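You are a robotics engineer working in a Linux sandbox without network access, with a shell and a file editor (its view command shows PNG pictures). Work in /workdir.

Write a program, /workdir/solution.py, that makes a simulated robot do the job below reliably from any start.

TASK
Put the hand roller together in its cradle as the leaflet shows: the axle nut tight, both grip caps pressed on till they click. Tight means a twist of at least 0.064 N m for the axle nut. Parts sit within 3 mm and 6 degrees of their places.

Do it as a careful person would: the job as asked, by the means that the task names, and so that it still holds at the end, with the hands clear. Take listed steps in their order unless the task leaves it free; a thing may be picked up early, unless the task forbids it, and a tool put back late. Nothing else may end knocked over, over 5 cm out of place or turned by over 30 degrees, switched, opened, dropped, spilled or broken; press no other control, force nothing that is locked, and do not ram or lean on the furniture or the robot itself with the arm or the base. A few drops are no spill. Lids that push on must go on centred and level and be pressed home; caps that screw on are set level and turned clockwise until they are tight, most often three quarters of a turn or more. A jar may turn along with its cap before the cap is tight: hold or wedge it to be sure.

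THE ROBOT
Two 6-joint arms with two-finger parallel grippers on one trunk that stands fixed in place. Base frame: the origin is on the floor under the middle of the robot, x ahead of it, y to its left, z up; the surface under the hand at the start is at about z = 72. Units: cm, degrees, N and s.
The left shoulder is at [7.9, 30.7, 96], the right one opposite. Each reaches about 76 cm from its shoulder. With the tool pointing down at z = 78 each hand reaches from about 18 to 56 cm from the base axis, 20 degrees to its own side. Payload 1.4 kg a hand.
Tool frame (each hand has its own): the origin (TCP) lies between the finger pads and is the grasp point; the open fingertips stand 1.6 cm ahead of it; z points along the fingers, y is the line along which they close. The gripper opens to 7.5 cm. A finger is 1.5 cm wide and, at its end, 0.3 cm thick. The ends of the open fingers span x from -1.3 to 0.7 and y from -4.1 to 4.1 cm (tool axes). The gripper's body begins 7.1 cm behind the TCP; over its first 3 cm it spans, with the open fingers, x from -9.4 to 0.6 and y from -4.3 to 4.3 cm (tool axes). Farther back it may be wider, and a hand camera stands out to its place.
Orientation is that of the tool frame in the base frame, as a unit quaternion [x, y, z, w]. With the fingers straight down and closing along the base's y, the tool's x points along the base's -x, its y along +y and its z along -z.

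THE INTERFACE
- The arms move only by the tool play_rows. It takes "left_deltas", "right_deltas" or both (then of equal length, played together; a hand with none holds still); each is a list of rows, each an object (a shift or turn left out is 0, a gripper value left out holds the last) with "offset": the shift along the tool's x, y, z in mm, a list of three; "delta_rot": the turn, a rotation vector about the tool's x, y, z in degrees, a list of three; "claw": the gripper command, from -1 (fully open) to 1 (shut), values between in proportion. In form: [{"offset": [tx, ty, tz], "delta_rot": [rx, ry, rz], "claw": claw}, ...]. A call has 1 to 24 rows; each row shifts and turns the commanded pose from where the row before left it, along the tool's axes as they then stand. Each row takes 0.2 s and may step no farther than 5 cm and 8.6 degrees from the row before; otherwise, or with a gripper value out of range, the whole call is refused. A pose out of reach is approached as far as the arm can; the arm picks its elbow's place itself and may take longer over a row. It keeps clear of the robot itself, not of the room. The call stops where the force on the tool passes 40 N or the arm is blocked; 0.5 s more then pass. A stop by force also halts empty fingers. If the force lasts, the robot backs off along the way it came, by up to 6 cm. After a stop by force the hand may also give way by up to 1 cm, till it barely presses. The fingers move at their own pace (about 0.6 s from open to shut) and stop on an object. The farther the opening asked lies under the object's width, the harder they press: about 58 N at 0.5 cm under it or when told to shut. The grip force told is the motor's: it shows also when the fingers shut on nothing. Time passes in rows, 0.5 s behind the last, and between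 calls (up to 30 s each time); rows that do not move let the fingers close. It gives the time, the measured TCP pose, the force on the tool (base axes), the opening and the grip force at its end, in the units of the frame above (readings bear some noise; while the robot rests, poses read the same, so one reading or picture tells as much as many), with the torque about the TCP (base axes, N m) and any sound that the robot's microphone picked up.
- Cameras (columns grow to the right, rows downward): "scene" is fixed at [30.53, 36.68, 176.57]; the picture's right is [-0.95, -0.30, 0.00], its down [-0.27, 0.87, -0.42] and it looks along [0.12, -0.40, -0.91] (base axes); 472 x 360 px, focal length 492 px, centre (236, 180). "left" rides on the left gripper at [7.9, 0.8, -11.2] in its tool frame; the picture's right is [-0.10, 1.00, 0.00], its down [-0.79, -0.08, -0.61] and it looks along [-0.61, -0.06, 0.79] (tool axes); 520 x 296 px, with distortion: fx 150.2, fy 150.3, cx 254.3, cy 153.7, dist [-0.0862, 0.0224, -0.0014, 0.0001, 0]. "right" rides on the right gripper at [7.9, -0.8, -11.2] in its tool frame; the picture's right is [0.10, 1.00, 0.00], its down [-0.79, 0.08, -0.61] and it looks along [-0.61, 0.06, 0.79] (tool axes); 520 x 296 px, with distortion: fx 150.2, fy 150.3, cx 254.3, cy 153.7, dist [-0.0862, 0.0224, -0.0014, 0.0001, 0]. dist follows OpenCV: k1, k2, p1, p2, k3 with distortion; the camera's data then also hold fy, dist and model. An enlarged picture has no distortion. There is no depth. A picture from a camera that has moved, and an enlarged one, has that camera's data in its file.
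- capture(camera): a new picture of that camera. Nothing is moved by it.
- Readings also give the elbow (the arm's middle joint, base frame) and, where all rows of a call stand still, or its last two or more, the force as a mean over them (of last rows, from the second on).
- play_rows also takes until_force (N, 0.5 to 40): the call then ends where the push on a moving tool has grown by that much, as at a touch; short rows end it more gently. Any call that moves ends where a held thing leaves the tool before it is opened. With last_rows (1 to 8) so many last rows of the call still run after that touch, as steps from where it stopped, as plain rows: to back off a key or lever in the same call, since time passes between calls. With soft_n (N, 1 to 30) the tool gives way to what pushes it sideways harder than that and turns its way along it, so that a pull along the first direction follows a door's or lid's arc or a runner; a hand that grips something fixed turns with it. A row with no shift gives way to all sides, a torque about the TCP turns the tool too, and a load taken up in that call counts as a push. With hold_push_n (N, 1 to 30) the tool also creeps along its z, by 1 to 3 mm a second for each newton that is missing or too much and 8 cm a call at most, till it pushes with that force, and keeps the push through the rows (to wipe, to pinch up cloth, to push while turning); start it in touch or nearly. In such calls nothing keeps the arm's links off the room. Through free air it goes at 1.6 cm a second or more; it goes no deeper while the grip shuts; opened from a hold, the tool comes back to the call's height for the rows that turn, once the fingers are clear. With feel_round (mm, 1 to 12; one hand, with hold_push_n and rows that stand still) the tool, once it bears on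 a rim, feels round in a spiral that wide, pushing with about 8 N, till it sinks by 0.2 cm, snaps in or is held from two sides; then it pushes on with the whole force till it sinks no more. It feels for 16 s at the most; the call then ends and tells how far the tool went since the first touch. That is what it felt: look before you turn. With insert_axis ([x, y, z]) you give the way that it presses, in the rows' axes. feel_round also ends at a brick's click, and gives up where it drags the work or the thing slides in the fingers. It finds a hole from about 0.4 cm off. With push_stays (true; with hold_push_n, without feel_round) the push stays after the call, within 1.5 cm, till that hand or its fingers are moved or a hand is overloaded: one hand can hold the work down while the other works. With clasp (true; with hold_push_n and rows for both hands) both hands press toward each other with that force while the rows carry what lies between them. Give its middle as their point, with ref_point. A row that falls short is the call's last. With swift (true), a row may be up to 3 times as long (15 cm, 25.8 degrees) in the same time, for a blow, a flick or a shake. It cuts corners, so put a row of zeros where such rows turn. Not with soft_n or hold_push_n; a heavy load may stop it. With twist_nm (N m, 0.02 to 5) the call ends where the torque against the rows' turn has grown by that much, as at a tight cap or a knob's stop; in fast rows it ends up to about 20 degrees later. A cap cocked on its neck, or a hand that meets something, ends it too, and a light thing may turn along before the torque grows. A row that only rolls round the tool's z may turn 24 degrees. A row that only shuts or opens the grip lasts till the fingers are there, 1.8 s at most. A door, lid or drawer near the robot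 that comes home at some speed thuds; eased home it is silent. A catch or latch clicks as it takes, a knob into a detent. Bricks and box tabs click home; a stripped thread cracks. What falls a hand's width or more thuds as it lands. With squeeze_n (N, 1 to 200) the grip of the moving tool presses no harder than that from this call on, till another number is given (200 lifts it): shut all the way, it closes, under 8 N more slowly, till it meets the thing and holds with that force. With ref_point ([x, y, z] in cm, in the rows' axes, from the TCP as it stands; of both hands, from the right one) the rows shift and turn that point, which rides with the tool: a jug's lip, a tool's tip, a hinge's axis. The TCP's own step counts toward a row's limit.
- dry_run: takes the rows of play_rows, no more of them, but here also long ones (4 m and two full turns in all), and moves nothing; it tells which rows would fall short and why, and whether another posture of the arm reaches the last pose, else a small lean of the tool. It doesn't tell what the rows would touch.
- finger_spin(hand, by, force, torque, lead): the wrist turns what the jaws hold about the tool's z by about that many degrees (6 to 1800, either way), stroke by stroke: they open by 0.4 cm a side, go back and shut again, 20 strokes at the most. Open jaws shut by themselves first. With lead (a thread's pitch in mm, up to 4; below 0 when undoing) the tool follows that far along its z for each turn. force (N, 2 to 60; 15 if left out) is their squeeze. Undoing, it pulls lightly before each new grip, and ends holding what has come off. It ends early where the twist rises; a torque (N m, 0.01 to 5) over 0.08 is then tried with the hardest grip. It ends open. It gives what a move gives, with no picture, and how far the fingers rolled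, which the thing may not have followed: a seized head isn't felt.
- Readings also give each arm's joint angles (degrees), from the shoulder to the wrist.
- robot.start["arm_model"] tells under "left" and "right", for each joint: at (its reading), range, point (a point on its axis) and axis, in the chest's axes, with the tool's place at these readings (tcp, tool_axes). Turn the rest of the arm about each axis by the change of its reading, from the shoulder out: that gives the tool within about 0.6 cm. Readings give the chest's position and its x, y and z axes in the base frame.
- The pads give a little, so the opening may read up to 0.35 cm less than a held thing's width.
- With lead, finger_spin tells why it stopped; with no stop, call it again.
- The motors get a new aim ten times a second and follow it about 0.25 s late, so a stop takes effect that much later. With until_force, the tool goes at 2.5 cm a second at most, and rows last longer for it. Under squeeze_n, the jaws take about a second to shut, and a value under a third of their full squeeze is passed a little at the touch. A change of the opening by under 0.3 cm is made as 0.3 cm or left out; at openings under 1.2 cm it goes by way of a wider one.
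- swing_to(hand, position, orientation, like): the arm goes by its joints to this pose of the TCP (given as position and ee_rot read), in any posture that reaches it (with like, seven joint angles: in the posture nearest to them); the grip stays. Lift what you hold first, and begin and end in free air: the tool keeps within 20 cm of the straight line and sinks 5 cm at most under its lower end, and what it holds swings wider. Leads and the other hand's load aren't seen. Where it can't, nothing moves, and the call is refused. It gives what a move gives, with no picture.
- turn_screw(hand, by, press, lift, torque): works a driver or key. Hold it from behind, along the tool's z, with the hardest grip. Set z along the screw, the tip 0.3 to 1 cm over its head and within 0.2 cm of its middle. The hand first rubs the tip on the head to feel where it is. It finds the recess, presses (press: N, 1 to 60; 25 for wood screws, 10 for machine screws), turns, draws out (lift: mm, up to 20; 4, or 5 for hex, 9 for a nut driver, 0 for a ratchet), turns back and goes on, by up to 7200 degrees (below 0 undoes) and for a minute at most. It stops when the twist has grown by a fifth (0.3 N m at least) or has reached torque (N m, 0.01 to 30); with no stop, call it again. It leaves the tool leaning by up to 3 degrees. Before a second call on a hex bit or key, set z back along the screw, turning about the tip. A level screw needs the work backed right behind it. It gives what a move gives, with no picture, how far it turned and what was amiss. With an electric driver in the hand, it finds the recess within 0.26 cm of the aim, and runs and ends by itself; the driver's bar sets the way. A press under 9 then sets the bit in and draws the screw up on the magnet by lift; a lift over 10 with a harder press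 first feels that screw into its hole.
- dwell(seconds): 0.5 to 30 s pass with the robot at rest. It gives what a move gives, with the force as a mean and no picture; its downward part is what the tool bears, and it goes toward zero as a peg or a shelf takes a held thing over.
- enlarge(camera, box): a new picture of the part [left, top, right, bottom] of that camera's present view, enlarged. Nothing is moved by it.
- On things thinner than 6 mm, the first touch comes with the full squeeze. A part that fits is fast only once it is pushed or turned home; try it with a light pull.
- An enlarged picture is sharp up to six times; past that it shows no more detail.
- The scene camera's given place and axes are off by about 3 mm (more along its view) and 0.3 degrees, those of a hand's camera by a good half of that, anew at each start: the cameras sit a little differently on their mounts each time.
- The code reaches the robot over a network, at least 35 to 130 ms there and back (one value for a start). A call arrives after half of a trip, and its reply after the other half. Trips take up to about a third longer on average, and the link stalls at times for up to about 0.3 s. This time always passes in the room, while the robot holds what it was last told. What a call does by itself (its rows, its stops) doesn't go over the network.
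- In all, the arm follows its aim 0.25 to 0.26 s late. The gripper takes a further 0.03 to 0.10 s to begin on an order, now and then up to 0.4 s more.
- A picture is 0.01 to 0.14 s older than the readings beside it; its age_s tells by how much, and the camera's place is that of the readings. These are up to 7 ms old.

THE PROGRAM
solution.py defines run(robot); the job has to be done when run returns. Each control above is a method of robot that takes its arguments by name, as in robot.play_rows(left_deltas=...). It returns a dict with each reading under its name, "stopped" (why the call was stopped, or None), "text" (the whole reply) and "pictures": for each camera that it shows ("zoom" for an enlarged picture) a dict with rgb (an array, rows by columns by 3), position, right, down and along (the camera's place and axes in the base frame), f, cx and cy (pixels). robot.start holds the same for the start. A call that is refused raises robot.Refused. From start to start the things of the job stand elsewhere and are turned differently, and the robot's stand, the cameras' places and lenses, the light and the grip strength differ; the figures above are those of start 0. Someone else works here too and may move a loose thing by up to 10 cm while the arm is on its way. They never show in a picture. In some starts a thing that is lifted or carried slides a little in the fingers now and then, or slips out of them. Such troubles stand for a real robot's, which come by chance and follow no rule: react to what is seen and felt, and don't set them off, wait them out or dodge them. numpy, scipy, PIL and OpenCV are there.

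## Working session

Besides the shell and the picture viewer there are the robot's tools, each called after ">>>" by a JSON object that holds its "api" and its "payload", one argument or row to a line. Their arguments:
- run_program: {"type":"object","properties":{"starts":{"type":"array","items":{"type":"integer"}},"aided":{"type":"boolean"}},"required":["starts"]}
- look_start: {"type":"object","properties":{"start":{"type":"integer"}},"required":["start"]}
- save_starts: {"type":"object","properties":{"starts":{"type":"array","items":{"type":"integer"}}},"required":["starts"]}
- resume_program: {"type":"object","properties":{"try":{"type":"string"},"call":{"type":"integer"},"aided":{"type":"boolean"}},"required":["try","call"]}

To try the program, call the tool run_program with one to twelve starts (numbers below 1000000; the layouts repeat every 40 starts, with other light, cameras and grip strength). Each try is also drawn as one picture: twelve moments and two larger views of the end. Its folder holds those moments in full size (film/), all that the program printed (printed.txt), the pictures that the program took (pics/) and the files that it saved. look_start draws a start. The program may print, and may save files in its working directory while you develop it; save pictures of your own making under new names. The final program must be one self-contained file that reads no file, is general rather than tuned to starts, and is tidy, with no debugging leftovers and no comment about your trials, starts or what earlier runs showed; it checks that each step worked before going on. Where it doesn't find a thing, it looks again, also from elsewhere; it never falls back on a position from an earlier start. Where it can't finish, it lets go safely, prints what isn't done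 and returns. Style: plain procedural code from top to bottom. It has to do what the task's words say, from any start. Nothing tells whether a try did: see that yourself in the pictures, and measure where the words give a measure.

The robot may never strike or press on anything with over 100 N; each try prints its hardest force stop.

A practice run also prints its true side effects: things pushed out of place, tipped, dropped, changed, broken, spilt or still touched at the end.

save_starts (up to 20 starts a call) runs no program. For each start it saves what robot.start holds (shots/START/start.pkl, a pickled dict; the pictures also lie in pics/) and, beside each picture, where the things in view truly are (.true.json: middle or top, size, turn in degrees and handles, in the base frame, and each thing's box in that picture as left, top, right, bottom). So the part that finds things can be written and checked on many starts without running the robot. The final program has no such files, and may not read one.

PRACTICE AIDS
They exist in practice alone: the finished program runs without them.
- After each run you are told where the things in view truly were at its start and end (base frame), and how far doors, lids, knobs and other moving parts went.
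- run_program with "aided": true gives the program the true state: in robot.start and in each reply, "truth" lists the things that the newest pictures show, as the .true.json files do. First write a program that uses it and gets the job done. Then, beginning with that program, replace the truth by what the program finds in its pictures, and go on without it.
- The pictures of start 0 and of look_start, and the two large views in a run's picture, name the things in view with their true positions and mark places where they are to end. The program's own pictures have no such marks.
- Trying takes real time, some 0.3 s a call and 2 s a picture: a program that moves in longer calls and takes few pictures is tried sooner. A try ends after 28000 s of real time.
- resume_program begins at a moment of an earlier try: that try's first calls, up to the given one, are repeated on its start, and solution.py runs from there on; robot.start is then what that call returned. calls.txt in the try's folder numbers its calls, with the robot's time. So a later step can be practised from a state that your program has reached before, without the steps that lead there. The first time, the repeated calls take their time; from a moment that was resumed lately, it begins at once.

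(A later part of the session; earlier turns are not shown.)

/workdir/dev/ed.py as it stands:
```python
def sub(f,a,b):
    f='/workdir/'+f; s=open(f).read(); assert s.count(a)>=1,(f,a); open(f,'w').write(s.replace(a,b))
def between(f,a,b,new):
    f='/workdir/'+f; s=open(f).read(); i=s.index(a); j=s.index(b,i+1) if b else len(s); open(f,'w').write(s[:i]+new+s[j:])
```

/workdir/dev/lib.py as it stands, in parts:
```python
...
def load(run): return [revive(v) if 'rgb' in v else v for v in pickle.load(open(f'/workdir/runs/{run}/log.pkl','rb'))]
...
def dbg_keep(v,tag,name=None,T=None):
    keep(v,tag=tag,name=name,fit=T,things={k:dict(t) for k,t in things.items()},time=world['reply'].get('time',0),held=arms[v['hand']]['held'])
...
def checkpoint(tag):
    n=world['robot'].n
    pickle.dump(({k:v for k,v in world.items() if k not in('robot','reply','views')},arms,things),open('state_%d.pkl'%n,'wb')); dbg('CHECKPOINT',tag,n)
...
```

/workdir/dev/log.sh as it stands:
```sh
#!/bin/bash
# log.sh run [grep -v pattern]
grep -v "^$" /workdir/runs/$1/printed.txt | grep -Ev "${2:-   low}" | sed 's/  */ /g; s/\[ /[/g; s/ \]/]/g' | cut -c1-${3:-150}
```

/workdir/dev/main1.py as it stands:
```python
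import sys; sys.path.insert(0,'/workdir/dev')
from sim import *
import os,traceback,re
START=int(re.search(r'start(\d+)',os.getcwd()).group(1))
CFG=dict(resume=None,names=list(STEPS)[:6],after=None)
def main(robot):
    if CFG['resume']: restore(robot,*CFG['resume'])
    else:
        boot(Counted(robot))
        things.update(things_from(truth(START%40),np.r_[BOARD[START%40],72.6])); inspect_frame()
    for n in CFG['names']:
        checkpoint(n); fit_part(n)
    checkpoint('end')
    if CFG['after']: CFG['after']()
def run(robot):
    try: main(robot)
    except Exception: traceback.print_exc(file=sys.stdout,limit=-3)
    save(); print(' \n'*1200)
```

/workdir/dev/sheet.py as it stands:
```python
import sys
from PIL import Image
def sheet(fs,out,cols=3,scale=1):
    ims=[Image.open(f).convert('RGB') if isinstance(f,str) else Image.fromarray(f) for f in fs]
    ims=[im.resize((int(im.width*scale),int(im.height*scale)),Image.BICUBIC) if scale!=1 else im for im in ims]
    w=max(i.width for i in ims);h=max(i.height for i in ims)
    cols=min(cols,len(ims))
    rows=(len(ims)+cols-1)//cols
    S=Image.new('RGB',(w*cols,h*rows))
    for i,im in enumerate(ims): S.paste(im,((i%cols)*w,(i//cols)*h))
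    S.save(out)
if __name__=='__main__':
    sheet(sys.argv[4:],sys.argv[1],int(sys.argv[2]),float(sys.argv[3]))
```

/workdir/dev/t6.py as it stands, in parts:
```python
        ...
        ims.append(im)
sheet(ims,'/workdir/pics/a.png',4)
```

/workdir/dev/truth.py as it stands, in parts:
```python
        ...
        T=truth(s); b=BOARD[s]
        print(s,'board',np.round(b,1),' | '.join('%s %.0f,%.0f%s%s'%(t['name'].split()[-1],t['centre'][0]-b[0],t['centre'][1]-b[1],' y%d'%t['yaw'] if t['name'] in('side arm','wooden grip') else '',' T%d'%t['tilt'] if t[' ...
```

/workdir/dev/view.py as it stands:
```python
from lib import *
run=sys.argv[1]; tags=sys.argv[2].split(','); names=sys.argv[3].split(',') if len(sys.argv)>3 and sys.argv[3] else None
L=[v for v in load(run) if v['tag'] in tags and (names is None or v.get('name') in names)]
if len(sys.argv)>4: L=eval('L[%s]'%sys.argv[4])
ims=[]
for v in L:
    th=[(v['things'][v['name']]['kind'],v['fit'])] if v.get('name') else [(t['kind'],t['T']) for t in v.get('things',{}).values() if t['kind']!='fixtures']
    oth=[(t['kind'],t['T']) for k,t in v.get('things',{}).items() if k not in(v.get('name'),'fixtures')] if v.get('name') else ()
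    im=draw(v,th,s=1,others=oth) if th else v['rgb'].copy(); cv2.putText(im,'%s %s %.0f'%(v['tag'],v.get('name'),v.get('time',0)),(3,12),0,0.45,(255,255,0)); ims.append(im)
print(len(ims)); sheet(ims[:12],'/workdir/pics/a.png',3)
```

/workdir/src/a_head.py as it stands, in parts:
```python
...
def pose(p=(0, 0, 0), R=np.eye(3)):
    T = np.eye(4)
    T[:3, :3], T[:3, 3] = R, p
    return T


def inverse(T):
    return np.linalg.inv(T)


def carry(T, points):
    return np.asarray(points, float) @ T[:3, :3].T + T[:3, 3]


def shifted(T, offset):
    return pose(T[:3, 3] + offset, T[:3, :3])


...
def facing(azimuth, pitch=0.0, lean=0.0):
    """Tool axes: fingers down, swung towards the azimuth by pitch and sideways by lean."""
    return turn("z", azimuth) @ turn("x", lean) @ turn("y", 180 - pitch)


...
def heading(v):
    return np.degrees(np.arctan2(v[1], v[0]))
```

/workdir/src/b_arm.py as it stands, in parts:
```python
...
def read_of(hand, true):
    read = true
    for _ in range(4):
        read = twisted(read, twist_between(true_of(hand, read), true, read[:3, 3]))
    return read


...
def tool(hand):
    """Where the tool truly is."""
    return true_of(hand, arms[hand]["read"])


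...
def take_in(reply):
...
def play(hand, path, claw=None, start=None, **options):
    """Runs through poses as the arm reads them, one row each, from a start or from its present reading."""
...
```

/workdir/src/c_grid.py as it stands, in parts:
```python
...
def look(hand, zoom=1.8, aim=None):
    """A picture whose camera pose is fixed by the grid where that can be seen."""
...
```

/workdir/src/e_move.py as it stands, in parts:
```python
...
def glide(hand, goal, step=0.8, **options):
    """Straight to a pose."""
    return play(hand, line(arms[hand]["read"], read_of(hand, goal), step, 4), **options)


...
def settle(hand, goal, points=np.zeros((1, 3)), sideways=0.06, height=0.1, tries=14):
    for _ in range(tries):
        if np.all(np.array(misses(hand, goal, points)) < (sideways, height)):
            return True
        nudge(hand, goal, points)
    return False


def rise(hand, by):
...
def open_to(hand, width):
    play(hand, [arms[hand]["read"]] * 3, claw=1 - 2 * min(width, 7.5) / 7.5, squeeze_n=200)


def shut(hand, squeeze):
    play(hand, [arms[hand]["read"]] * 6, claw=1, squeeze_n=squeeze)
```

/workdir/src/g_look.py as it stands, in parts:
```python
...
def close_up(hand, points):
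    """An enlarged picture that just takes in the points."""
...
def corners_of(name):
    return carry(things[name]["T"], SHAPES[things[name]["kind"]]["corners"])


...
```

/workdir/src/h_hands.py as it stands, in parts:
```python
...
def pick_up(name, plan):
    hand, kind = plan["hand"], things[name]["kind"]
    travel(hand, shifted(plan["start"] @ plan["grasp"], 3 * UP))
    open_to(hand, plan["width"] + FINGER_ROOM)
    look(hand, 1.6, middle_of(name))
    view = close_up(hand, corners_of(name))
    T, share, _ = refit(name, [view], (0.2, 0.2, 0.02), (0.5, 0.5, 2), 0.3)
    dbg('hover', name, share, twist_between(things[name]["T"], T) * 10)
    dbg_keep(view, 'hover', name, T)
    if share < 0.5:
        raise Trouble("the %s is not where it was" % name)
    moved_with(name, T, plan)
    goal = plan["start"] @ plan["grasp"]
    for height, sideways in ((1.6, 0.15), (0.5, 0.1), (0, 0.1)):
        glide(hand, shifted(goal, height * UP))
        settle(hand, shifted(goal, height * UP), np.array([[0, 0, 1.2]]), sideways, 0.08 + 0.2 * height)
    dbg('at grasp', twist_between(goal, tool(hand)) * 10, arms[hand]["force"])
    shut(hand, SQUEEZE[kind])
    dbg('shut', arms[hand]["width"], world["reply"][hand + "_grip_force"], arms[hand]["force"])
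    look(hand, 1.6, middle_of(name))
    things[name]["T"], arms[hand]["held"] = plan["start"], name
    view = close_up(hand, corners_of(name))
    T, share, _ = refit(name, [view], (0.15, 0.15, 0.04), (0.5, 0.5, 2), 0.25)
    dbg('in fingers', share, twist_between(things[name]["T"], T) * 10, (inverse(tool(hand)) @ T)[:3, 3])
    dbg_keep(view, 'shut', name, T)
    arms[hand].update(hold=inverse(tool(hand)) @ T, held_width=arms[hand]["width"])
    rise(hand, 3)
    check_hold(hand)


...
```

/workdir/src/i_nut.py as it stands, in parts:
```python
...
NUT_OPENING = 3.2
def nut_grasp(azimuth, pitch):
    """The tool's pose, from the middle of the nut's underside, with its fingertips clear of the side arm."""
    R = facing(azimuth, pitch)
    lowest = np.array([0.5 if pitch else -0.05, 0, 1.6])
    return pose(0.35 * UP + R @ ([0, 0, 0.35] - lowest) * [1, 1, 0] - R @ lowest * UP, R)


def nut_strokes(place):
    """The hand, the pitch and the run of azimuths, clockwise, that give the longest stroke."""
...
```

```bash
cd /workdir; dev/log.sh 029_start2 "^ $" 260
```

```text
 869 CHECKPOINT end 819
 886 1 [0.04 0.04 0.09] 8 0.10 2.00 2.00 to -99 None [-0.01 -0.06 0.09] None [43.1, 9.1, 82.5] 59.00
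 910 1 [0.04 0.17 -0.06] 8 0.10 2.00 2.00 to -99 None [0.16 0.09 0.07] None [43.1, 9.1, 82.5] -76.00
 935 2 [0.05 0.04 0.04] 8 0.10 2.00 2.00 to -100 None [-0.09 0.03 -0.04] None [43.1, 9.1, 82.4] 149.00
 959 1 [-0. 0.08 -0.07] 8 0.10 2.00 2.00 to -99 None [-0.03 0.06 -0.01] None [43.1, 9.1, 82.4] 14.00
 981 1 [-0.08 0.04 -0.] 8 0.10 2.00 2.00 to -99 None [-0.05 -0.02 0.06] None [43.1, 9.1, 82.4] -121.00
 1006 4 [0.1 0.08 0.07] 8 0.10 0.03 0.03 to -100 None [0.06 0.04 0.07] None [43.1, 9.1, 82.4] -119.00
 1030 1 [-0.15 0.07 -0.12] 8 0.10 2.00 2.00 to -99 None [0.07 0.08 0.1] None [43.1, 9.1, 82.3] 104.00
 1052 1 [-0.1 0.04 0.01] 8 0.10 2.00 2.00 to -99 None [-0.02 0.05 0.06] None [43.1, 9.1, 82.3] -31.00
 1075 1 [0.01 0.19 -0.01] 8 0.10 2.00 2.00 to -99 None [0.03 0.02 0.06] None [43.1, 9.1, 82.2] -166.00
 1098 1 [-0.11 0.08 0.08] 8 0.10 2.00 2.02 to -99 None [0.01 0.04 0.11] None [43.1, 9.1, 82.2] 62.00
 1113 2 [-0.04 0.1 -0.12] 8 0.10 2.00 1.54 to 36 stopped in row 3 (left hand): the held thing left the tool; the commanded pose is now the measured one [0.13 0.13 -0.05] None [43.1, 9.1, 82.2] 63.00
 1115 CHECKPOINT x1 910
 1132 2 [-0.04 -0. 0.1] 8 0.10 2.00 2.05 to -100 None [0.02 -0.19 0.03] None [43.1, 9.1, 82.2] 54.00
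 1140 CHECKPOINT x2 919
 1153 1 [-0.04 0.06 0.01] 8 0.20 2.08 0.00 to -75 stopped in row 24 (left hand): the held thing left the tool; the commanded pose is now the measured one [-0.14 -0.05 -0.01] None [43.1, 9.1, 82.2] 51.00
 1161 CHECKPOINT x3 925
 1175 5 [0.19 -0.01 0.08] 15 0.20 2.08 2.05 to -99 None [0. -0.19 0.09] None [43.1, 9.1, 82.2] 49.00
 1184 CHECKPOINT x4 937
 1192 1 [0.01 -0. -0.03] 15 0.30 2.08 0.22 to -29 stopped in row 17 (left hand): the held thing left the tool; the commanded pose is now the measured one [0.11 0.03 0.05] None [42.6, 9.1, 82.2] 50.00
 1197 CHECKPOINT x5 943
 1208 3 [-0.07 0.04 -0.1] 30 0.30 2.05 0.00 to -75 stopped in row 24 (left hand): the held thing left the tool; the commanded pose is now the measured one [-0.12 -0.01 0.] None [43.1, 9.1, 82.2] 52.00
 1215 CHECKPOINT x6 951
 1225 1 [-0.11 0.14 -0.03] 30 0.50 2.05 0.00 to -54 stopped in row 21 (left hand): the held thing left the tool; the commanded pose is now the measured one [0.02 0.03 -0.06] None [42.6, 9.1, 82.2] 50.00
 1231 CHECKPOINT x7 957
 1238 1 [-0.06 0.08 0.07] 58 0.80 2.02 0.00 to -39 stopped in row 18 (left hand): the held thing left the tool; the commanded pose is now the measured one [-0.02 0.05 0.] None [43.0, 9.0, 82.2] 62.00
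 1244 CHECKPOINT x8 963
 1252 1 [-0.01 0.04 -0.01] 58 2 1.92 0.00 to -48 stopped in row 20 (left hand): the held thing left the tool; the commanded pose is now the measured one [-0.02 0. 0.] None [41.8, 9.0, 82.3] 54.00
 1258 CHECKPOINT x9 969
```

```bash
cd /workdir/dev; cat > t7.py <<'E'
from lib import *
L=[v for v in load('029_start2') if v['tag']=='nut']
ims=[]
for k in (4,5,9,10,11,12,13,14):
    v=L[k]; im=cv2.resize(v['rgb'][:,110:410],None,fx=1.2,fy=1.2); cv2.putText(im,'%d z%.2f'%(v['time'],carry(v['tool'],[0,0,1.6])[2]),(3,12),0,0.45,(255,255,0)); ims.append(im)
sheet(ims,'/workdir/pics/a.png',4)
E
python3 t7.py; awk '$2>996 && $2<1016' ../runs/029_start2/calls.txt | tr '\n' ';'
```

```text
865 996.1 s play_rows;866 1004.5 s play_rows;867 1006.1 s play_rows;868 1006.2 s enlarge;869 1007.7 s play_rows;870 1013.2 s play_rows;871 1014.8 s play_rows;872 1015.8 s play_rows;
```

View /workdir/pics/a.png

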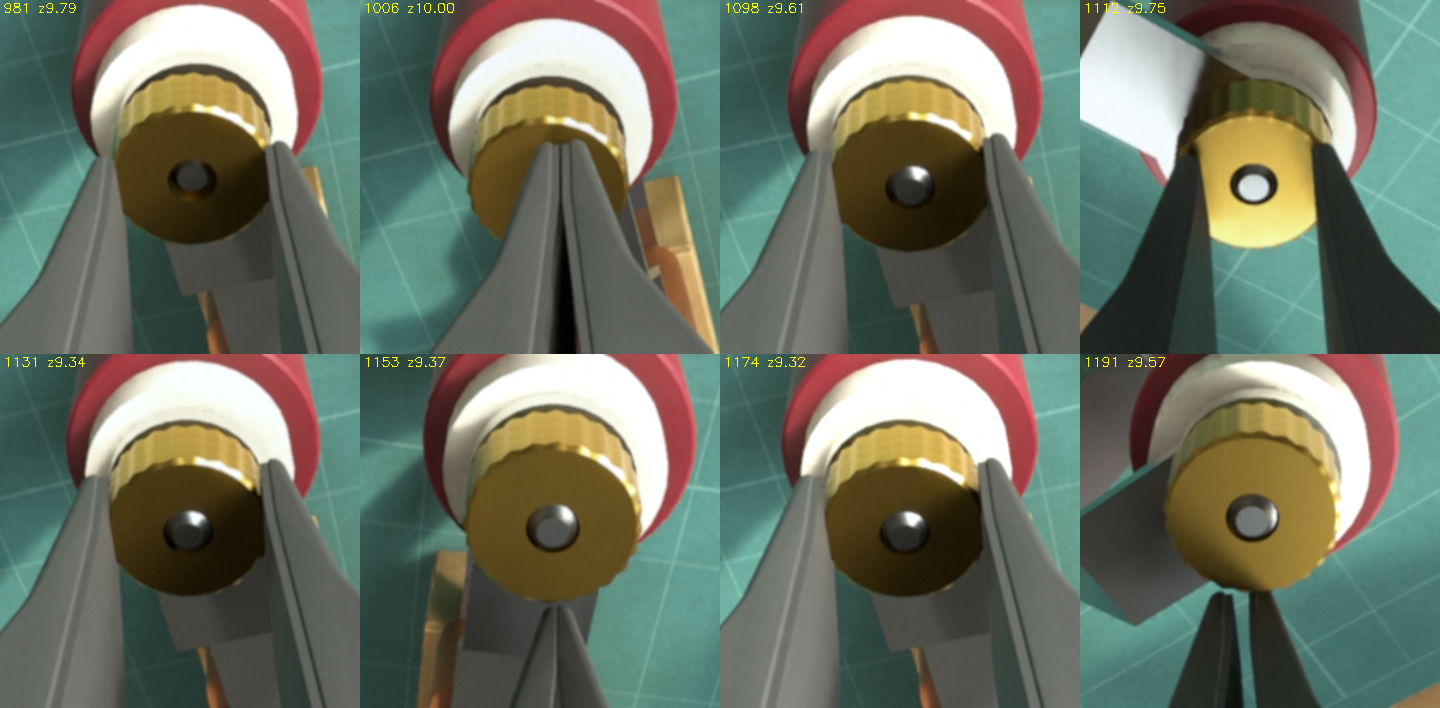

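```bash
cd /workdir/dev; python3 - <<'E'
from ed import *
between('src/i_nut.py','def nut_grasp','def nut_strokes','''def nut_grasp(azimuth, pitch):
    """The tool's pose, from the middle of the nut's seat, with its fingertips just clear of the side arm."""
    R = facing(azimuth, pitch)
    pad, lowest = [-0.3 - pitch / 300, 0, 1.1 - pitch / 150], [0.55, 0, 1.6]
    return pose(0.12 * UP - R @ pad * [1, 1, 0] - R @ lowest * UP, R)


''')
E
cd ..; cat > solution.py <<'E'
import sys; sys.path.insert(0,'/workdir/dev')
from main1 import *
def nut():
    place=carry(things['frame']['T'],[0,0,9.0]); things['nut']['T']=pose(place)
    hand,pitch,az=nut_strokes(place); arm=arms[hand]; az=az[:19]
    def tr():
        v=close_up(hand,corners_of('nut')); dbg_keep(v,'nut')
        return [(t['centre'],t['yaw']) for t in world['reply']['truth'] if t['name'] in('axle nut','roller frame')]
    for sq in (0,8,15,24,None):
        G=shifted(nut_grasp(az[0],pitch),place); pts=carry(inverse(G),[place+.5*UP])
        glide(hand,G); look(hand,1.6); settle(hand,G,pts,0.1,0.1)
        if sq is None:
            r=take_in(world['robot'].finger_spin(hand=hand,by=180,force=15,torque=0.08,lead=1.0)); print(r['text'][:300].replace('\n',' '),r['text'][-400:].replace('\n',' '),tr()); break
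        if sq: shut(hand,sq)
        Z=[]; last=arm['read']
        for k in range(0,18,2):
            path=[read_of(hand,shifted(nut_grasp(a,pitch),place)) for a in az[k+1:k+3]]
            r=play(hand,path,start=last); last=path[-1]; Z.append(r[hand+'_torque'][2])
            if r['stopped']: break
        dbg(sq,np.array(Z),np.mean(Z[1:]),r[hand+'_grip_force'],arm['width'],r['stopped'],r.get('sound'),tr())
        open_to(hand,NUT_OPENING)
        a=heading(-tool(hand)[:3,0])
        play(hand,[read_of(hand,shifted(nut_grasp(b,pitch),place+0.4*UP)) for b in az[::-1] if b>a-1] or [arm['read']])
CFG.update(resume=('029_start2',937),names=[],after=nut)
E
```

```text
(no output)
```

>>> {"api": "resume_program", "payload": {
  "try": "029_start2",
  "call": 937,
  "aided": true
}}

```text
start 2: the program ran to its end; ended at 1295 s after 79 calls; force stops 0; side effects: none; picture: runs/030_start2/film.png
truly, at the start (base frame, cm): nylon bush middle [23.6, 23.3, 73.3], turned -141.0 degrees; roller core middle [27.6, 1.0, 76.1], turned -138.0 degrees; rubber sleeve middle [26.1, 15.2, 76.1], turned -99.0 degrees; nylon bush middle [41.0, 27.0, 73.3], turned 90.0 degrees; wooden grip middle [35.7, 8.9, 73.7], turned 143.0 degrees; side arm middle [39.4, 37.2, 74.3], turned 35.0 degrees; axle nut middle [21.3, -12.4, 73.1], turned 157.0 degrees; grip cap middle [37.6, -11.6, 73.2], turned 136.0 degrees; grip cap middle [35.9, -19.2, 73.2], turned 135.0 degrees; roller frame middle [43.0, 1.3, 77.7], turned -90.0 degrees; project board middle [37.5, 3.0, 74.3], turned -90.0 degrees; hand roller leaflet middle [70.5, 10.2, 85.3], turned -100.0 degrees
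truly, at the end (base frame, cm): nylon bush middle [43.1, 9.1, 73.6], turned 115.0 degrees; rubber sleeve middle [43.2, 9.1, 77.1], turned -24.0 degrees; nylon bush middle [43.1, 9.1, 80.6], turned 60.0 degrees; wooden grip middle [43.0, -2.1, 77.1], turned 90.0 degrees; side arm middle [43.0, 1.4, 79.9], turned -90.0 degrees; axle nut middle [43.1, 9.1, 82.2], turned 49.0 degrees; grip cap middle [37.6, -11.6, 73.2], turned 136.0 degrees; grip cap middle [35.9, -19.2, 73.2], turned 135.0 degrees; roller frame middle [43.1, 1.4, 77.7], turned -90.0 degrees; project board middle [37.5, 3.0, 74.3], turned -90.0 degrees; hand roller leaflet middle [70.5, 10.2, 85.3], turned -100.0 degrees
 at the wrist rose to the torque asked for [([43.1, 9.1, 82.2], 49.0), ([43.1, 1.4, 77.7], -90.0)]
```

```bash
cd /workdir; dev/log.sh 030_start2 "^ $" 900
```

```text
 1184 CHECKPOINT end 937
 1197 0 [0.06 0.01 0.03 0.03 0.07 0.02 0.02 0.05 0.01] 0.03 0.10 3.16 None None [([43.1, 9.1, 82.2], 49.0), ([43.0, 1.4, 77.7], -90.0)]
 1222 8 [0.04 0.15 0.12 0.1 0.1 0.07 0.15 0.12 0.12] 0.12 10.60 2.13 None None [([43.1, 9.1, 82.2], 49.0), ([43.0, 1.4, 77.7], -90.0)]
 1243 15 [0.01 0.15 0.2 0.16 0.1 0.16 0.2 0.17 0.11] 0.16 15.60 2.11 None None [([43.1, 9.1, 82.2], 49.0), ([43.0, 1.4, 77.7], -90.0)]
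 1264 24 [-0.02 0.3 0.33 0.17 0.07 0.16 0.35 0.25 0.15] 0.22 25.80 2.08 None None [([43.1, 9.1, 82.2], 49.0), ([43.0, 1.4, 77.7], -90.0)]
time: 1294.6 left_position: [43.52, 8.39, 83.89] left_ee_rot: [0.175, 0.984, 0.007, 0.021] left_contact_force: [0.5, 0.5, -0.3] left_mean force: [2.01, -1.31, -0.07] left_torque: [0.02, 0.0, 0.01] left_grip_width: 5.29 left_grip_force: 0.0 left_joint angles: [29.6, 49.6, 0.0, 65.8, 62.8, 91.6, 9.4] n force: [0.02, 0.05, 0.04] right_torque: [0.01, 0.01, -0.04] right_grip_width: 7.51 right_grip_force: 0.2 right_joint angles: [-24.0, 5.4, 0.0, 100.7, 73.9, 89.9, -8.8] right_elbow: [10.1, -31.79, 122.29] chest position: [-0.01, -0.02, 96.01] chest axes: [[1.0, 0.0, 0.0], [0.0, 1.0, 0.0], [0.0, 0.0, 1.0]] fingers rolled: 14.0 strokes: 2 stopped: the twist at the wrist rose to the torque asked for [([43.1, 9.1, 82.2], 49.0), ([43.1, 1.4, 77.7], -90.0)]
```

```bash
cd /workdir; cat > solution.py <<'E'
import sys; sys.path.insert(0,'/workdir/dev')
from main1 import *
def caps():
    rise('left',3); things['nut']['T']=things['frame']['T']@STEPS['nut']['seat']
    inspect_frame()
    for n in ('near cap','far cap'): checkpoint(n); fit_part(n)
CFG.update(resume=('029_start2',937),names=[],after=caps)
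E
```

```text
(no output)
```

>>> {"api": "resume_program", "payload": {
  "try": "029_start2",
  "call": 937
}}

```text
start 2: the program ran to its end; ended at 1538 s after 332 calls; force stops 0; side effects: none; picture: runs/031_start2/film.png
truly, at the start (base frame, cm): nylon bush middle [23.6, 23.3, 73.3], turned -141.0 degrees; roller core middle [27.6, 1.0, 76.1], turned -138.0 degrees; rubber sleeve middle [26.1, 15.2, 76.1], turned -99.0 degrees; nylon bush middle [41.0, 27.0, 73.3], turned 90.0 degrees; wooden grip middle [35.7, 8.9, 73.7], turned 143.0 degrees; side arm middle [39.4, 37.2, 74.3], turned 35.0 degrees; axle nut middle [21.3, -12.4, 73.1], turned 157.0 degrees; grip cap middle [37.6, -11.6, 73.2], turned 136.0 degrees; grip cap middle [35.9, -19.2, 73.2], turned 135.0 degrees; roller frame middle [43.0, 1.3, 77.7], turned -90.0 degrees; project board middle [37.5, 3.0, 74.3], turned -90.0 degrees; hand roller leaflet middle [70.5, 10.2, 85.3], turned -100.0 degrees
truly, at the end (base frame, cm): rubber sleeve middle [43.1, 9.0, 77.1], turned -24.0 degrees; nylon bush middle [43.1, 9.0, 80.6], turned 59.0 degrees; wooden grip middle [43.0, -2.2, 77.1], turned 90.0 degrees; side arm middle [43.0, 1.3, 79.9], turned -90.0 degrees; axle nut middle [43.0, 9.0, 82.2], turned 49.0 degrees; grip cap middle [43.0, 1.2, 79.2], turned -103.0 degrees; grip cap middle [42.9, -5.6, 79.2], turned 149.0 degrees; roller frame middle [43.0, 1.3, 77.7], turned -90.0 degrees; project board middle [37.5, 3.0, 74.3], turned -90.0 degrees; hand roller leaflet middle [70.5, 10.2, 85.3], turned -100.0 degrees
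the %s does not go down to its seat" % name)
lib.Trouble: the far cap does not go down to its seat
```

```bash
cd /workdir; dev/log.sh 031_start2 "^ $|   low [1-9]" 130; cd dev; python3 view.py 031_start2 hover,hold,seat "near cap,far cap" :12
```

```text
 1184 CHECKPOINT end 937
 1193 frame 0.74 [5.51 6.06 0.09] tilt 0.8 yaw -90.1
 1193 CHECKPOINT near cap 951
 1193 PLAN near cap right [0. -0. -1.] [0.01 0.01 -1.]
 1207 hover near cap 0.95 [-0.11 -0.26 -0.02 -0.01 0.02 0.]
 1212 at grasp [-0.52 -0.57 -0.74 -0.04 0.01 -0.01] [-3.9 -1.3 0.]
 1215 shut 1.32 15.20 [-1.4 0. -0.6]
 1215 in fingers 1.00 [0.5 -0.41 0.37 0.02 0.02 -0.] [-0.09 0. 1.58]
 1217 hold 1 0.98 [0.07 0.07 -0.04] [-0.01 0.11 -0.] 1.32
 1223 hold 1 0.83 [0.12 0.06 -0.09] [-0.07 -0.22 0.] 1.32
 1245 lined up [0.06 0.18]
 1248 low 0.95 lag 0.09 [0.06 0.45] [0. 0.3 1.] 1.32
 1248 low 0.67 lag 0.00 [-0.32 -0.07] [1.1 2.5 1.4] 1.32
 1249 low 0.62 lag 0.10 [-0.16 -0.11] [-0.4 -0.2 1.] 1.32
 1250 low 0.60 lag 0.23 [-0.22 0.03] [-1.5 -1.6 0.6] 1.32
 1250 hold 1 0.81 [0.11 0.09 -0.13] [-0.02 -0.44 0.] 1.32
 1251 low 0.12 lag 0.00 [0.2 0.58] [-1.7 -2.1 2.2] 1.32
 1265 frame 0.78 [5.49 6.07 0.09] tilt 0.7 yaw -89.9
 1265 seated near cap [0.85 0.85 0.85 0.85 0.43 0.42 0.42 0.4 0.29 0.] [-0.01 -0.01 0.2]
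 1286 low 0.86 lag 0.16 [-1.47 0.22] [-8.8 8. -0.6] 0.00
 1287 low 0.77 lag 0.23 [-1.04 0.09] [-0.7 0.4 0.8] 0.00
 1288 low 0.67 lag 0.28 [-0.43 -0.19] [-0.1 0.2 0.7] 0.00
 1298 lined up [0.1 0.11]
 1299 low 0.37 lag 0.00 [0.61 -0.17] [-4.6 5.6 -0.3] 0.00
 1300 low 0.36 lag 0.19 [0.73 -0.69] [0.9 -1. 0.8] 0.00
 1301 low -0.04 lag 0.00 [-1.18 1.51] [-9.9 9.6 -0.4] 0.00
 1302 low 0.05 lag 0.29 [0.26 -0.66] [-3.6 3.8 0.] 0.00
 1303 low -0.03 lag 0.30 [0.49 -1.01] [4. -4.5 1.6] 0.00
 1304 low -0.14 lag 0.30 [0.46 -1.11] [0.9 -0.4 1.] 0.00
 1305 low -0.30 lag 0.30 [0.06 -1.11] [-3.1 3.9 0.5] 0.00
 1305 low -0.31 lag 0.49 [0.21 -1.2] [0.5 -0.5 2.4] 0.00
 1306 low -0.31 lag 0.69 [0.48 -1.09] [4.7 -4.8 4.] 0.00
 1307 low -0.35 lag 0.85 [0.47 -0.85] [-3.4 2.8 2.5] 0.00
 1309 push 4.00 [5.8 -6. 6.5] [0.65 0.06 -0.4 -0.13 0.19 0.16] None
 1311 push 8.00 [-4.5 4.1 8.1] [0.61 -1.27 -1.2 -0.24 -0.03 -0.42] None
 1314 push 12.00 [-1.3 0.4 12.4] [-0.77 -0.71 -3.2 -0.03 0.25 -0.16] None
 1316 push 16.00 [-1.8 1.1 16.7] [-1.49 -0.98 -3.6 0.06 0.32 -0.25] None
 1318 push 20.00 [-2. 1.7 21.1] [-2.19 -0.81 -4.3 -0.04 0.66 -0.16] None
 1320 push 24.00 [0. 0.4 23.7] [-4.55 0.11 -6.71 0.39 1.24 0.11] None
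 1322 push 28.00 [3.2 -4.8 28.5] [-4.8 0.27 -7.61 0.26 1.43 0.11] None
 1323 push 32.00 [-2.6 -0.1 30.4] [-6. 0.76 -12.01 0.58 1.78 -0.14] None
 1338 frame 0.80 [5.51 6.08 0.09] tilt 0.8 yaw -90.0
 1338 seated near cap [0.76 0.76 0.76 0.76 0.29 0.35 0.35 0.35 0.13 0.] [0.03 0. 0.06]
 1338 CHECKPOINT far cap 1083
 1338 PLAN far cap right [0. 0. -1.] [0.01 0.01 -1.]
 1353 hover far cap 0.97 [-0.15 -0.25 0.02 -0.02 0.03 -0.]
 1360 at grasp [0.33 0.71 0.79 0.01 0.01 -0.01] [-0.8 0.7 1.3]
 1362 shut 1.32 15.20 [1.2 0.4 0.9]
 1362 in fingers 0.98 [-0.22 0.61 -0.09 0.04 0.02 -0.] [0.02 0.01 1.79]
 1364 hold 1 0.96 [0.04 -0.04 -0.08] [-0.13 0.31 -0.] 1.32
 1368 hold 1 0.81 [-0.07 -0.05 0.15] [-0.37 0.13 0.] 1.32
 1372 lined up [0.06 0.02]
 1374 low 0.89 lag 0.04 [0.38 0.03] [-0.3 -0.3 1.] 1.32
 1375 low 0.34 lag 0.00 [-0.46 0.66] [9. 6.3 0.] 1.32
 1375 hold 1 0.98 [0.08 -0.07 -0.15] [-0.31 -0.11 0.] 1.32
 1376 low 0.27 lag -0.33 [-0.89 0.17] [-12.6 -10.7 -0.9] 1.32
 1377 low 0.24 lag -0.19 [-0.05 0.65] [-1.6 -1.1 1.7] 1.32
 1378 low 0.27 lag -0.01 [0.05 0.54] [5.2 3.8 1.6] 1.32
 1378 low 0.23 lag 0.12 [-0.18 0.59] [2.9 2.3 2.8] 1.32
 1379 low 0.22 lag 0.26 [-0.19 0.56] [-0.9 -1.1 2.6] 1.32
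 1380 low 0.23 lag 0.42 [-0.03 0.66] [-1. -1. 1.2] 1.32
 1381 low 0.23 lag 0.57 [-0.07 1.11] [9.5 5.9 2.8] 1.32
 1382 low 0.17 lag 0.66 [-0.01 0.57] [3.8 1.6 6.5] 1.32
 1396 frame 0.80 [5.51 6.09 0.06] tilt 0.7 yaw -89.9
 1396 seated far cap [0.87 0.87 0.86 0.87 0.48 0.37 0.37 0.36 0.37 0.] [-0.03 0. 0.28]
 1404 low 0.65 lag 0.12 [0.56 -0.12] [2. 3.4 2.3] 0.00
 1405 lined up [0.03 0.09]
 1406 low 0.44 lag 0.00 [-0.36 0.08] [-0.1 0. 1.] 0.00
 1407 low 0.27 lag 0.03 [0.17 0.36] [4.7 2.6 2.6] 0.00
 1408 low -0.03 lag 0.00 [-0.82 -0.59] [-7.4 -4.2 -0.4] 0.00
 1408 low -0.20 lag 0.03 [-0.62 -0.23] [-2.4 -1.8 0.4] 0.00
 1409 low -0.20 lag 0.23 [-0.47 -0.28] [0. 0.9 2.4] 0.00
 1410 low -0.28 lag 0.36 [-0.47 -0.06] [-5.7 -4.3 2.7] 0.00
 1411 low -0.25 lag 0.59 [-0.51 -0.36] [2.6 1.8 4.] 0.00
 1412 low -0.27 lag 0.77 [-0.66 -0.31] [-0.5 -0.7 4.4] 0.00
 1414 push 4.00 [2.1 0.1 7.8] [0.45 -0.48 -0.4 -0.26 0.19 -0.11] None
 1415 push 8.00 [-4.1 -1.6 10.6] [0.22 -0.21 -1.21 -0.4 0.28 -0.11] None
 1417 push 12.00 [-0.7 0.2 13.8] [-0.37 -1.16 -3.01 -0.57 0.59 -0.11] None
 1419 push 16.00 [1.4 0.5 17.8] [-0.84 -0.85 -3.51 -0.55 0.48 0.12] None
 1421 push 20.00 [-0.7 -0.5 20.2] [-0.88 -1.05 -4.11 -0.88 1. 0.01] None
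 1423 push 24.00 [0.4 0.3 23.3] [-0.68 -1.38 -4.61 -0.99 0.98 0.01] None
 1424 push 28.00 [-1.7 0.1 27.2] [-2.4 -2.3 -6.32 -1.07 1.43 0.01] None
 1426 push 32.00 [1.5 1.4 30.3] [-4.22 -3.19 -10.92 -1.37 1.84 0.02] None
 1440 frame 0.80 [5.49 6.07 0.06] tilt 0.7 yaw -89.9
 1440 seated far cap [0.86 0.86 0.86 0.75 0.38 0.4 0.4 0.39 0.37 0.] [-0.05 -0.03 0.19]
 1449 low 0.67 lag 0.06 [0.24 0.52] [10. 6.2 0.1] 0.00
 1450 lined up [0.06 0.16]
 1451 low 0.51 lag 0.00 [0.4 0.54] [0.6 -0.1 -0.2] 0.00
 1452 low 0.31 lag 0.00 [-0.15 0.69] [4.5 2.1 0.4] 0.00
 1452 low 0.04 lag 0.00 [-0.42 0.16] [3.5 2.9 1.9] 0.00
 1453 low -0.18 lag 0.00 [-0.75 -0.52] [-2.5 -0.9 0.8] 0.00
 1454 low -0.20 lag 0.18 [-0.2 -0.26] [-0.9 -0.2 2.] 0.00
 1455 low -0.22 lag 0.36 [-0.09 -0.18] [2.2 1.6 2.5] 0.00
 1456 low -0.23 lag 0.55 [-0.09 -0.18] [1.8 2.1 3.4] 0.00
 1457 low -0.24 lag 0.74 [-0.09 -0.18] [3. 2.4 4.7] 0.00
 1458 push 4.00 [-7.6 -4.4 6.3] [-0.17 -0.18 -0.7 0.05 0.25 0.11] None
 1461 push 8.00 [2.9 2.4 11.9] [-2.34 -1.1 -1.21 -0.35 0.85 0.01] None
 1463 push 12.00 [2.1 1.9 15.5] [-1.25 -0.47 -2.01 -0.26 0.52 0.11] None
 1464 push 16.00 [0.1 1.2 16.7] [-0.93 -0.43 -2.71 -0.46 0.82 0.12] None
 1466 push 20.00 [-0.9 -0.3 20.3] [-0.96 -0.44 -3.01 -0.49 0.93 -0.13] None
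 1468 push 24.00 [0.2 2.1 23.9] [-1.75 -1.09 -4.41 -0.69 1.23 -0.02] None
 1470 push 28.00 [1.5 1.6 27.8] [-2.5 -1.74 -5.71 -0.86 1.42 -0.02] None
 1471 push 32.00 [-0.4 0.7 31.3] [-3.71 -2.2 -9.71 -1.08 1.83 -0.02] None
 1485 frame 0.81 [5.49 6.02 0.08] tilt 0.7 yaw -89.8
 1485 seated far cap [0.81 0.79 0.86 0.44 0.41 0.38 0.39 0.36 0.24 0.] [-0.08 -0. 0.17]
 1493 low 0.93 lag 0.02 [-0.29 0.9] [2.7 3.8 0.6] 0.00
 1494 low 0.63 lag 0.00 [-1.73 -0.25] [-9.7 -6.7 -0.3] 0.00
 1501 lined up [0.09 0.08]
 1502 low 0.57 lag -0.31 [1.26 -0.1] [0.7 0.6 1.4] 0.00
 1503 low 0.22 lag 0.00 [-0.53 -1.46] [4.8 3.1 0.] 0.00
 1504 low 0.16 lag 0.14 [-0.87 -1.3] [-2.9 -2.5 0.3] 0.00
 1504 low 0.11 lag 0.29 [0.56 -0.47] [-2.5 -1.1 0.5] 0.00
 1505 low -0.23 lag 0.15 [0.08 -0.62] [-2.9 -2.3 0.3] 0.00
 1506 low -0.22 lag 0.35 [0.18 -0.21] [-1.4 0.1 2.2] 0.00
 1507 low -0.22 lag 0.55 [0.18 -0.01] [2.4 1.5 2.2] 0.00
 1508 low -0.26 lag 0.71 [-0.23 -0.1] [-11.2 -7.8 2.6] 0.00
 1510 push 4.00 [-4.1 -3.2 6.1] [0.27 -0.01 -0.6 -0.03 0.11 -0.11] None
 1512 push 8.00 [-4.3 -2.5 10.] [0.02 -2.16 -1. -0.2 0.3 -0.25] None
 1514 push 12.00 [2.3 1.8 13.5] [-1.87 -2.21 -1.71 -0.4 0.6 -0.22] None
 1516 push 16.00 [0.2 -0.3 16.7] [-0.94 -1.51 -2.41 -0.37 0.49 -0.22] None
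 1518 push 20.00 [0.4 -0.2 20.1] [-0.69 -1.55 -3.21 -0.54 0.68 -0.22] None
 1519 push 24.00 [0.2 0.2 24.] [-1.95 -2.27 -4.31 -0.6 0.9 -0.21] None
 1521 push 28.00 [0.2 0.9 27.3] [-2.71 -2.32 -5.61 -0.77 1.09 -0.1] None
 1522 push 32.00 [-0.1 -0.1 30.5] [-4.34 -2.92 -10.02 -1.14 1.58 -0.1] None
 1537 frame 0.79 [5.46 6. 0.1] tilt 0.8 yaw -89.7
 1537 seated far cap [0.77 0.82 0.83 0.46 0.4 0.4 0.38 0.36 0.2 0.] [-0.06 -0.01 0.15]
Traceback (most recent call last):
 File "/workdir/dev/main1.py", line 14, in main
 if CFG['after']: CFG['after']()
 ~~~~~~~~~~~~^^
 File "solution.py", line 6, in caps
 for n in ('near cap','far cap'): checkpoint(n); fit_part(n)
 ~~~~~~~~^^^
 File "/workdir/src/k_job.py", line 88, in fit_part
 raise Trouble("the %s does not go down to its seat" % name)
lib.Trouble: the far cap does not go down to its seat
12
```

```bash
cd /workdir; ls; wc -l src/*.py dev/*.py; ls runs | tail -20; nproc
```

```text
dev
pics
runs
shots
solution.py
src
start0
    90 src/a_head.py
   190 src/b_arm.py
   209 src/c_grid.py
   250 src/d_shapes.py
   153 src/e_move.py
   103 src/f_plan.py
   155 src/g_look.py
   209 src/h_hands.py
    28 src/i_nut.py
    88 src/k_job.py
    44 dev/base.py
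     4 dev/ed.py
   133 dev/grid.py
    53 dev/kin.py
    16 dev/kin0.py
    76 dev/lib.py
    18 dev/main1.py
    17 dev/plot.py
    13 dev/sheet.py
    31 dev/sim.py
     7 dev/t1.py
    14 dev/t2.py
    20 dev/t3.py
    12 dev/t4.py
     6 dev/t5.py
    13 dev/t6.py
     6 dev/t7.py
    12 dev/t_bias.py
    20 dev/t_grid.py
    43 dev/t_model.py
    12 dev/truth.py
    10 dev/view.py
  2055 total
018_start14
018_start17
018_start2
018_start4
018_start6
018_start8
018_start9
019_start13
020_start13
021_start2
022_start2
023_start2
024_start2
025_start2
026_start2
027_start2
028_start2
029_start2
030_start2
031_start2
2
```

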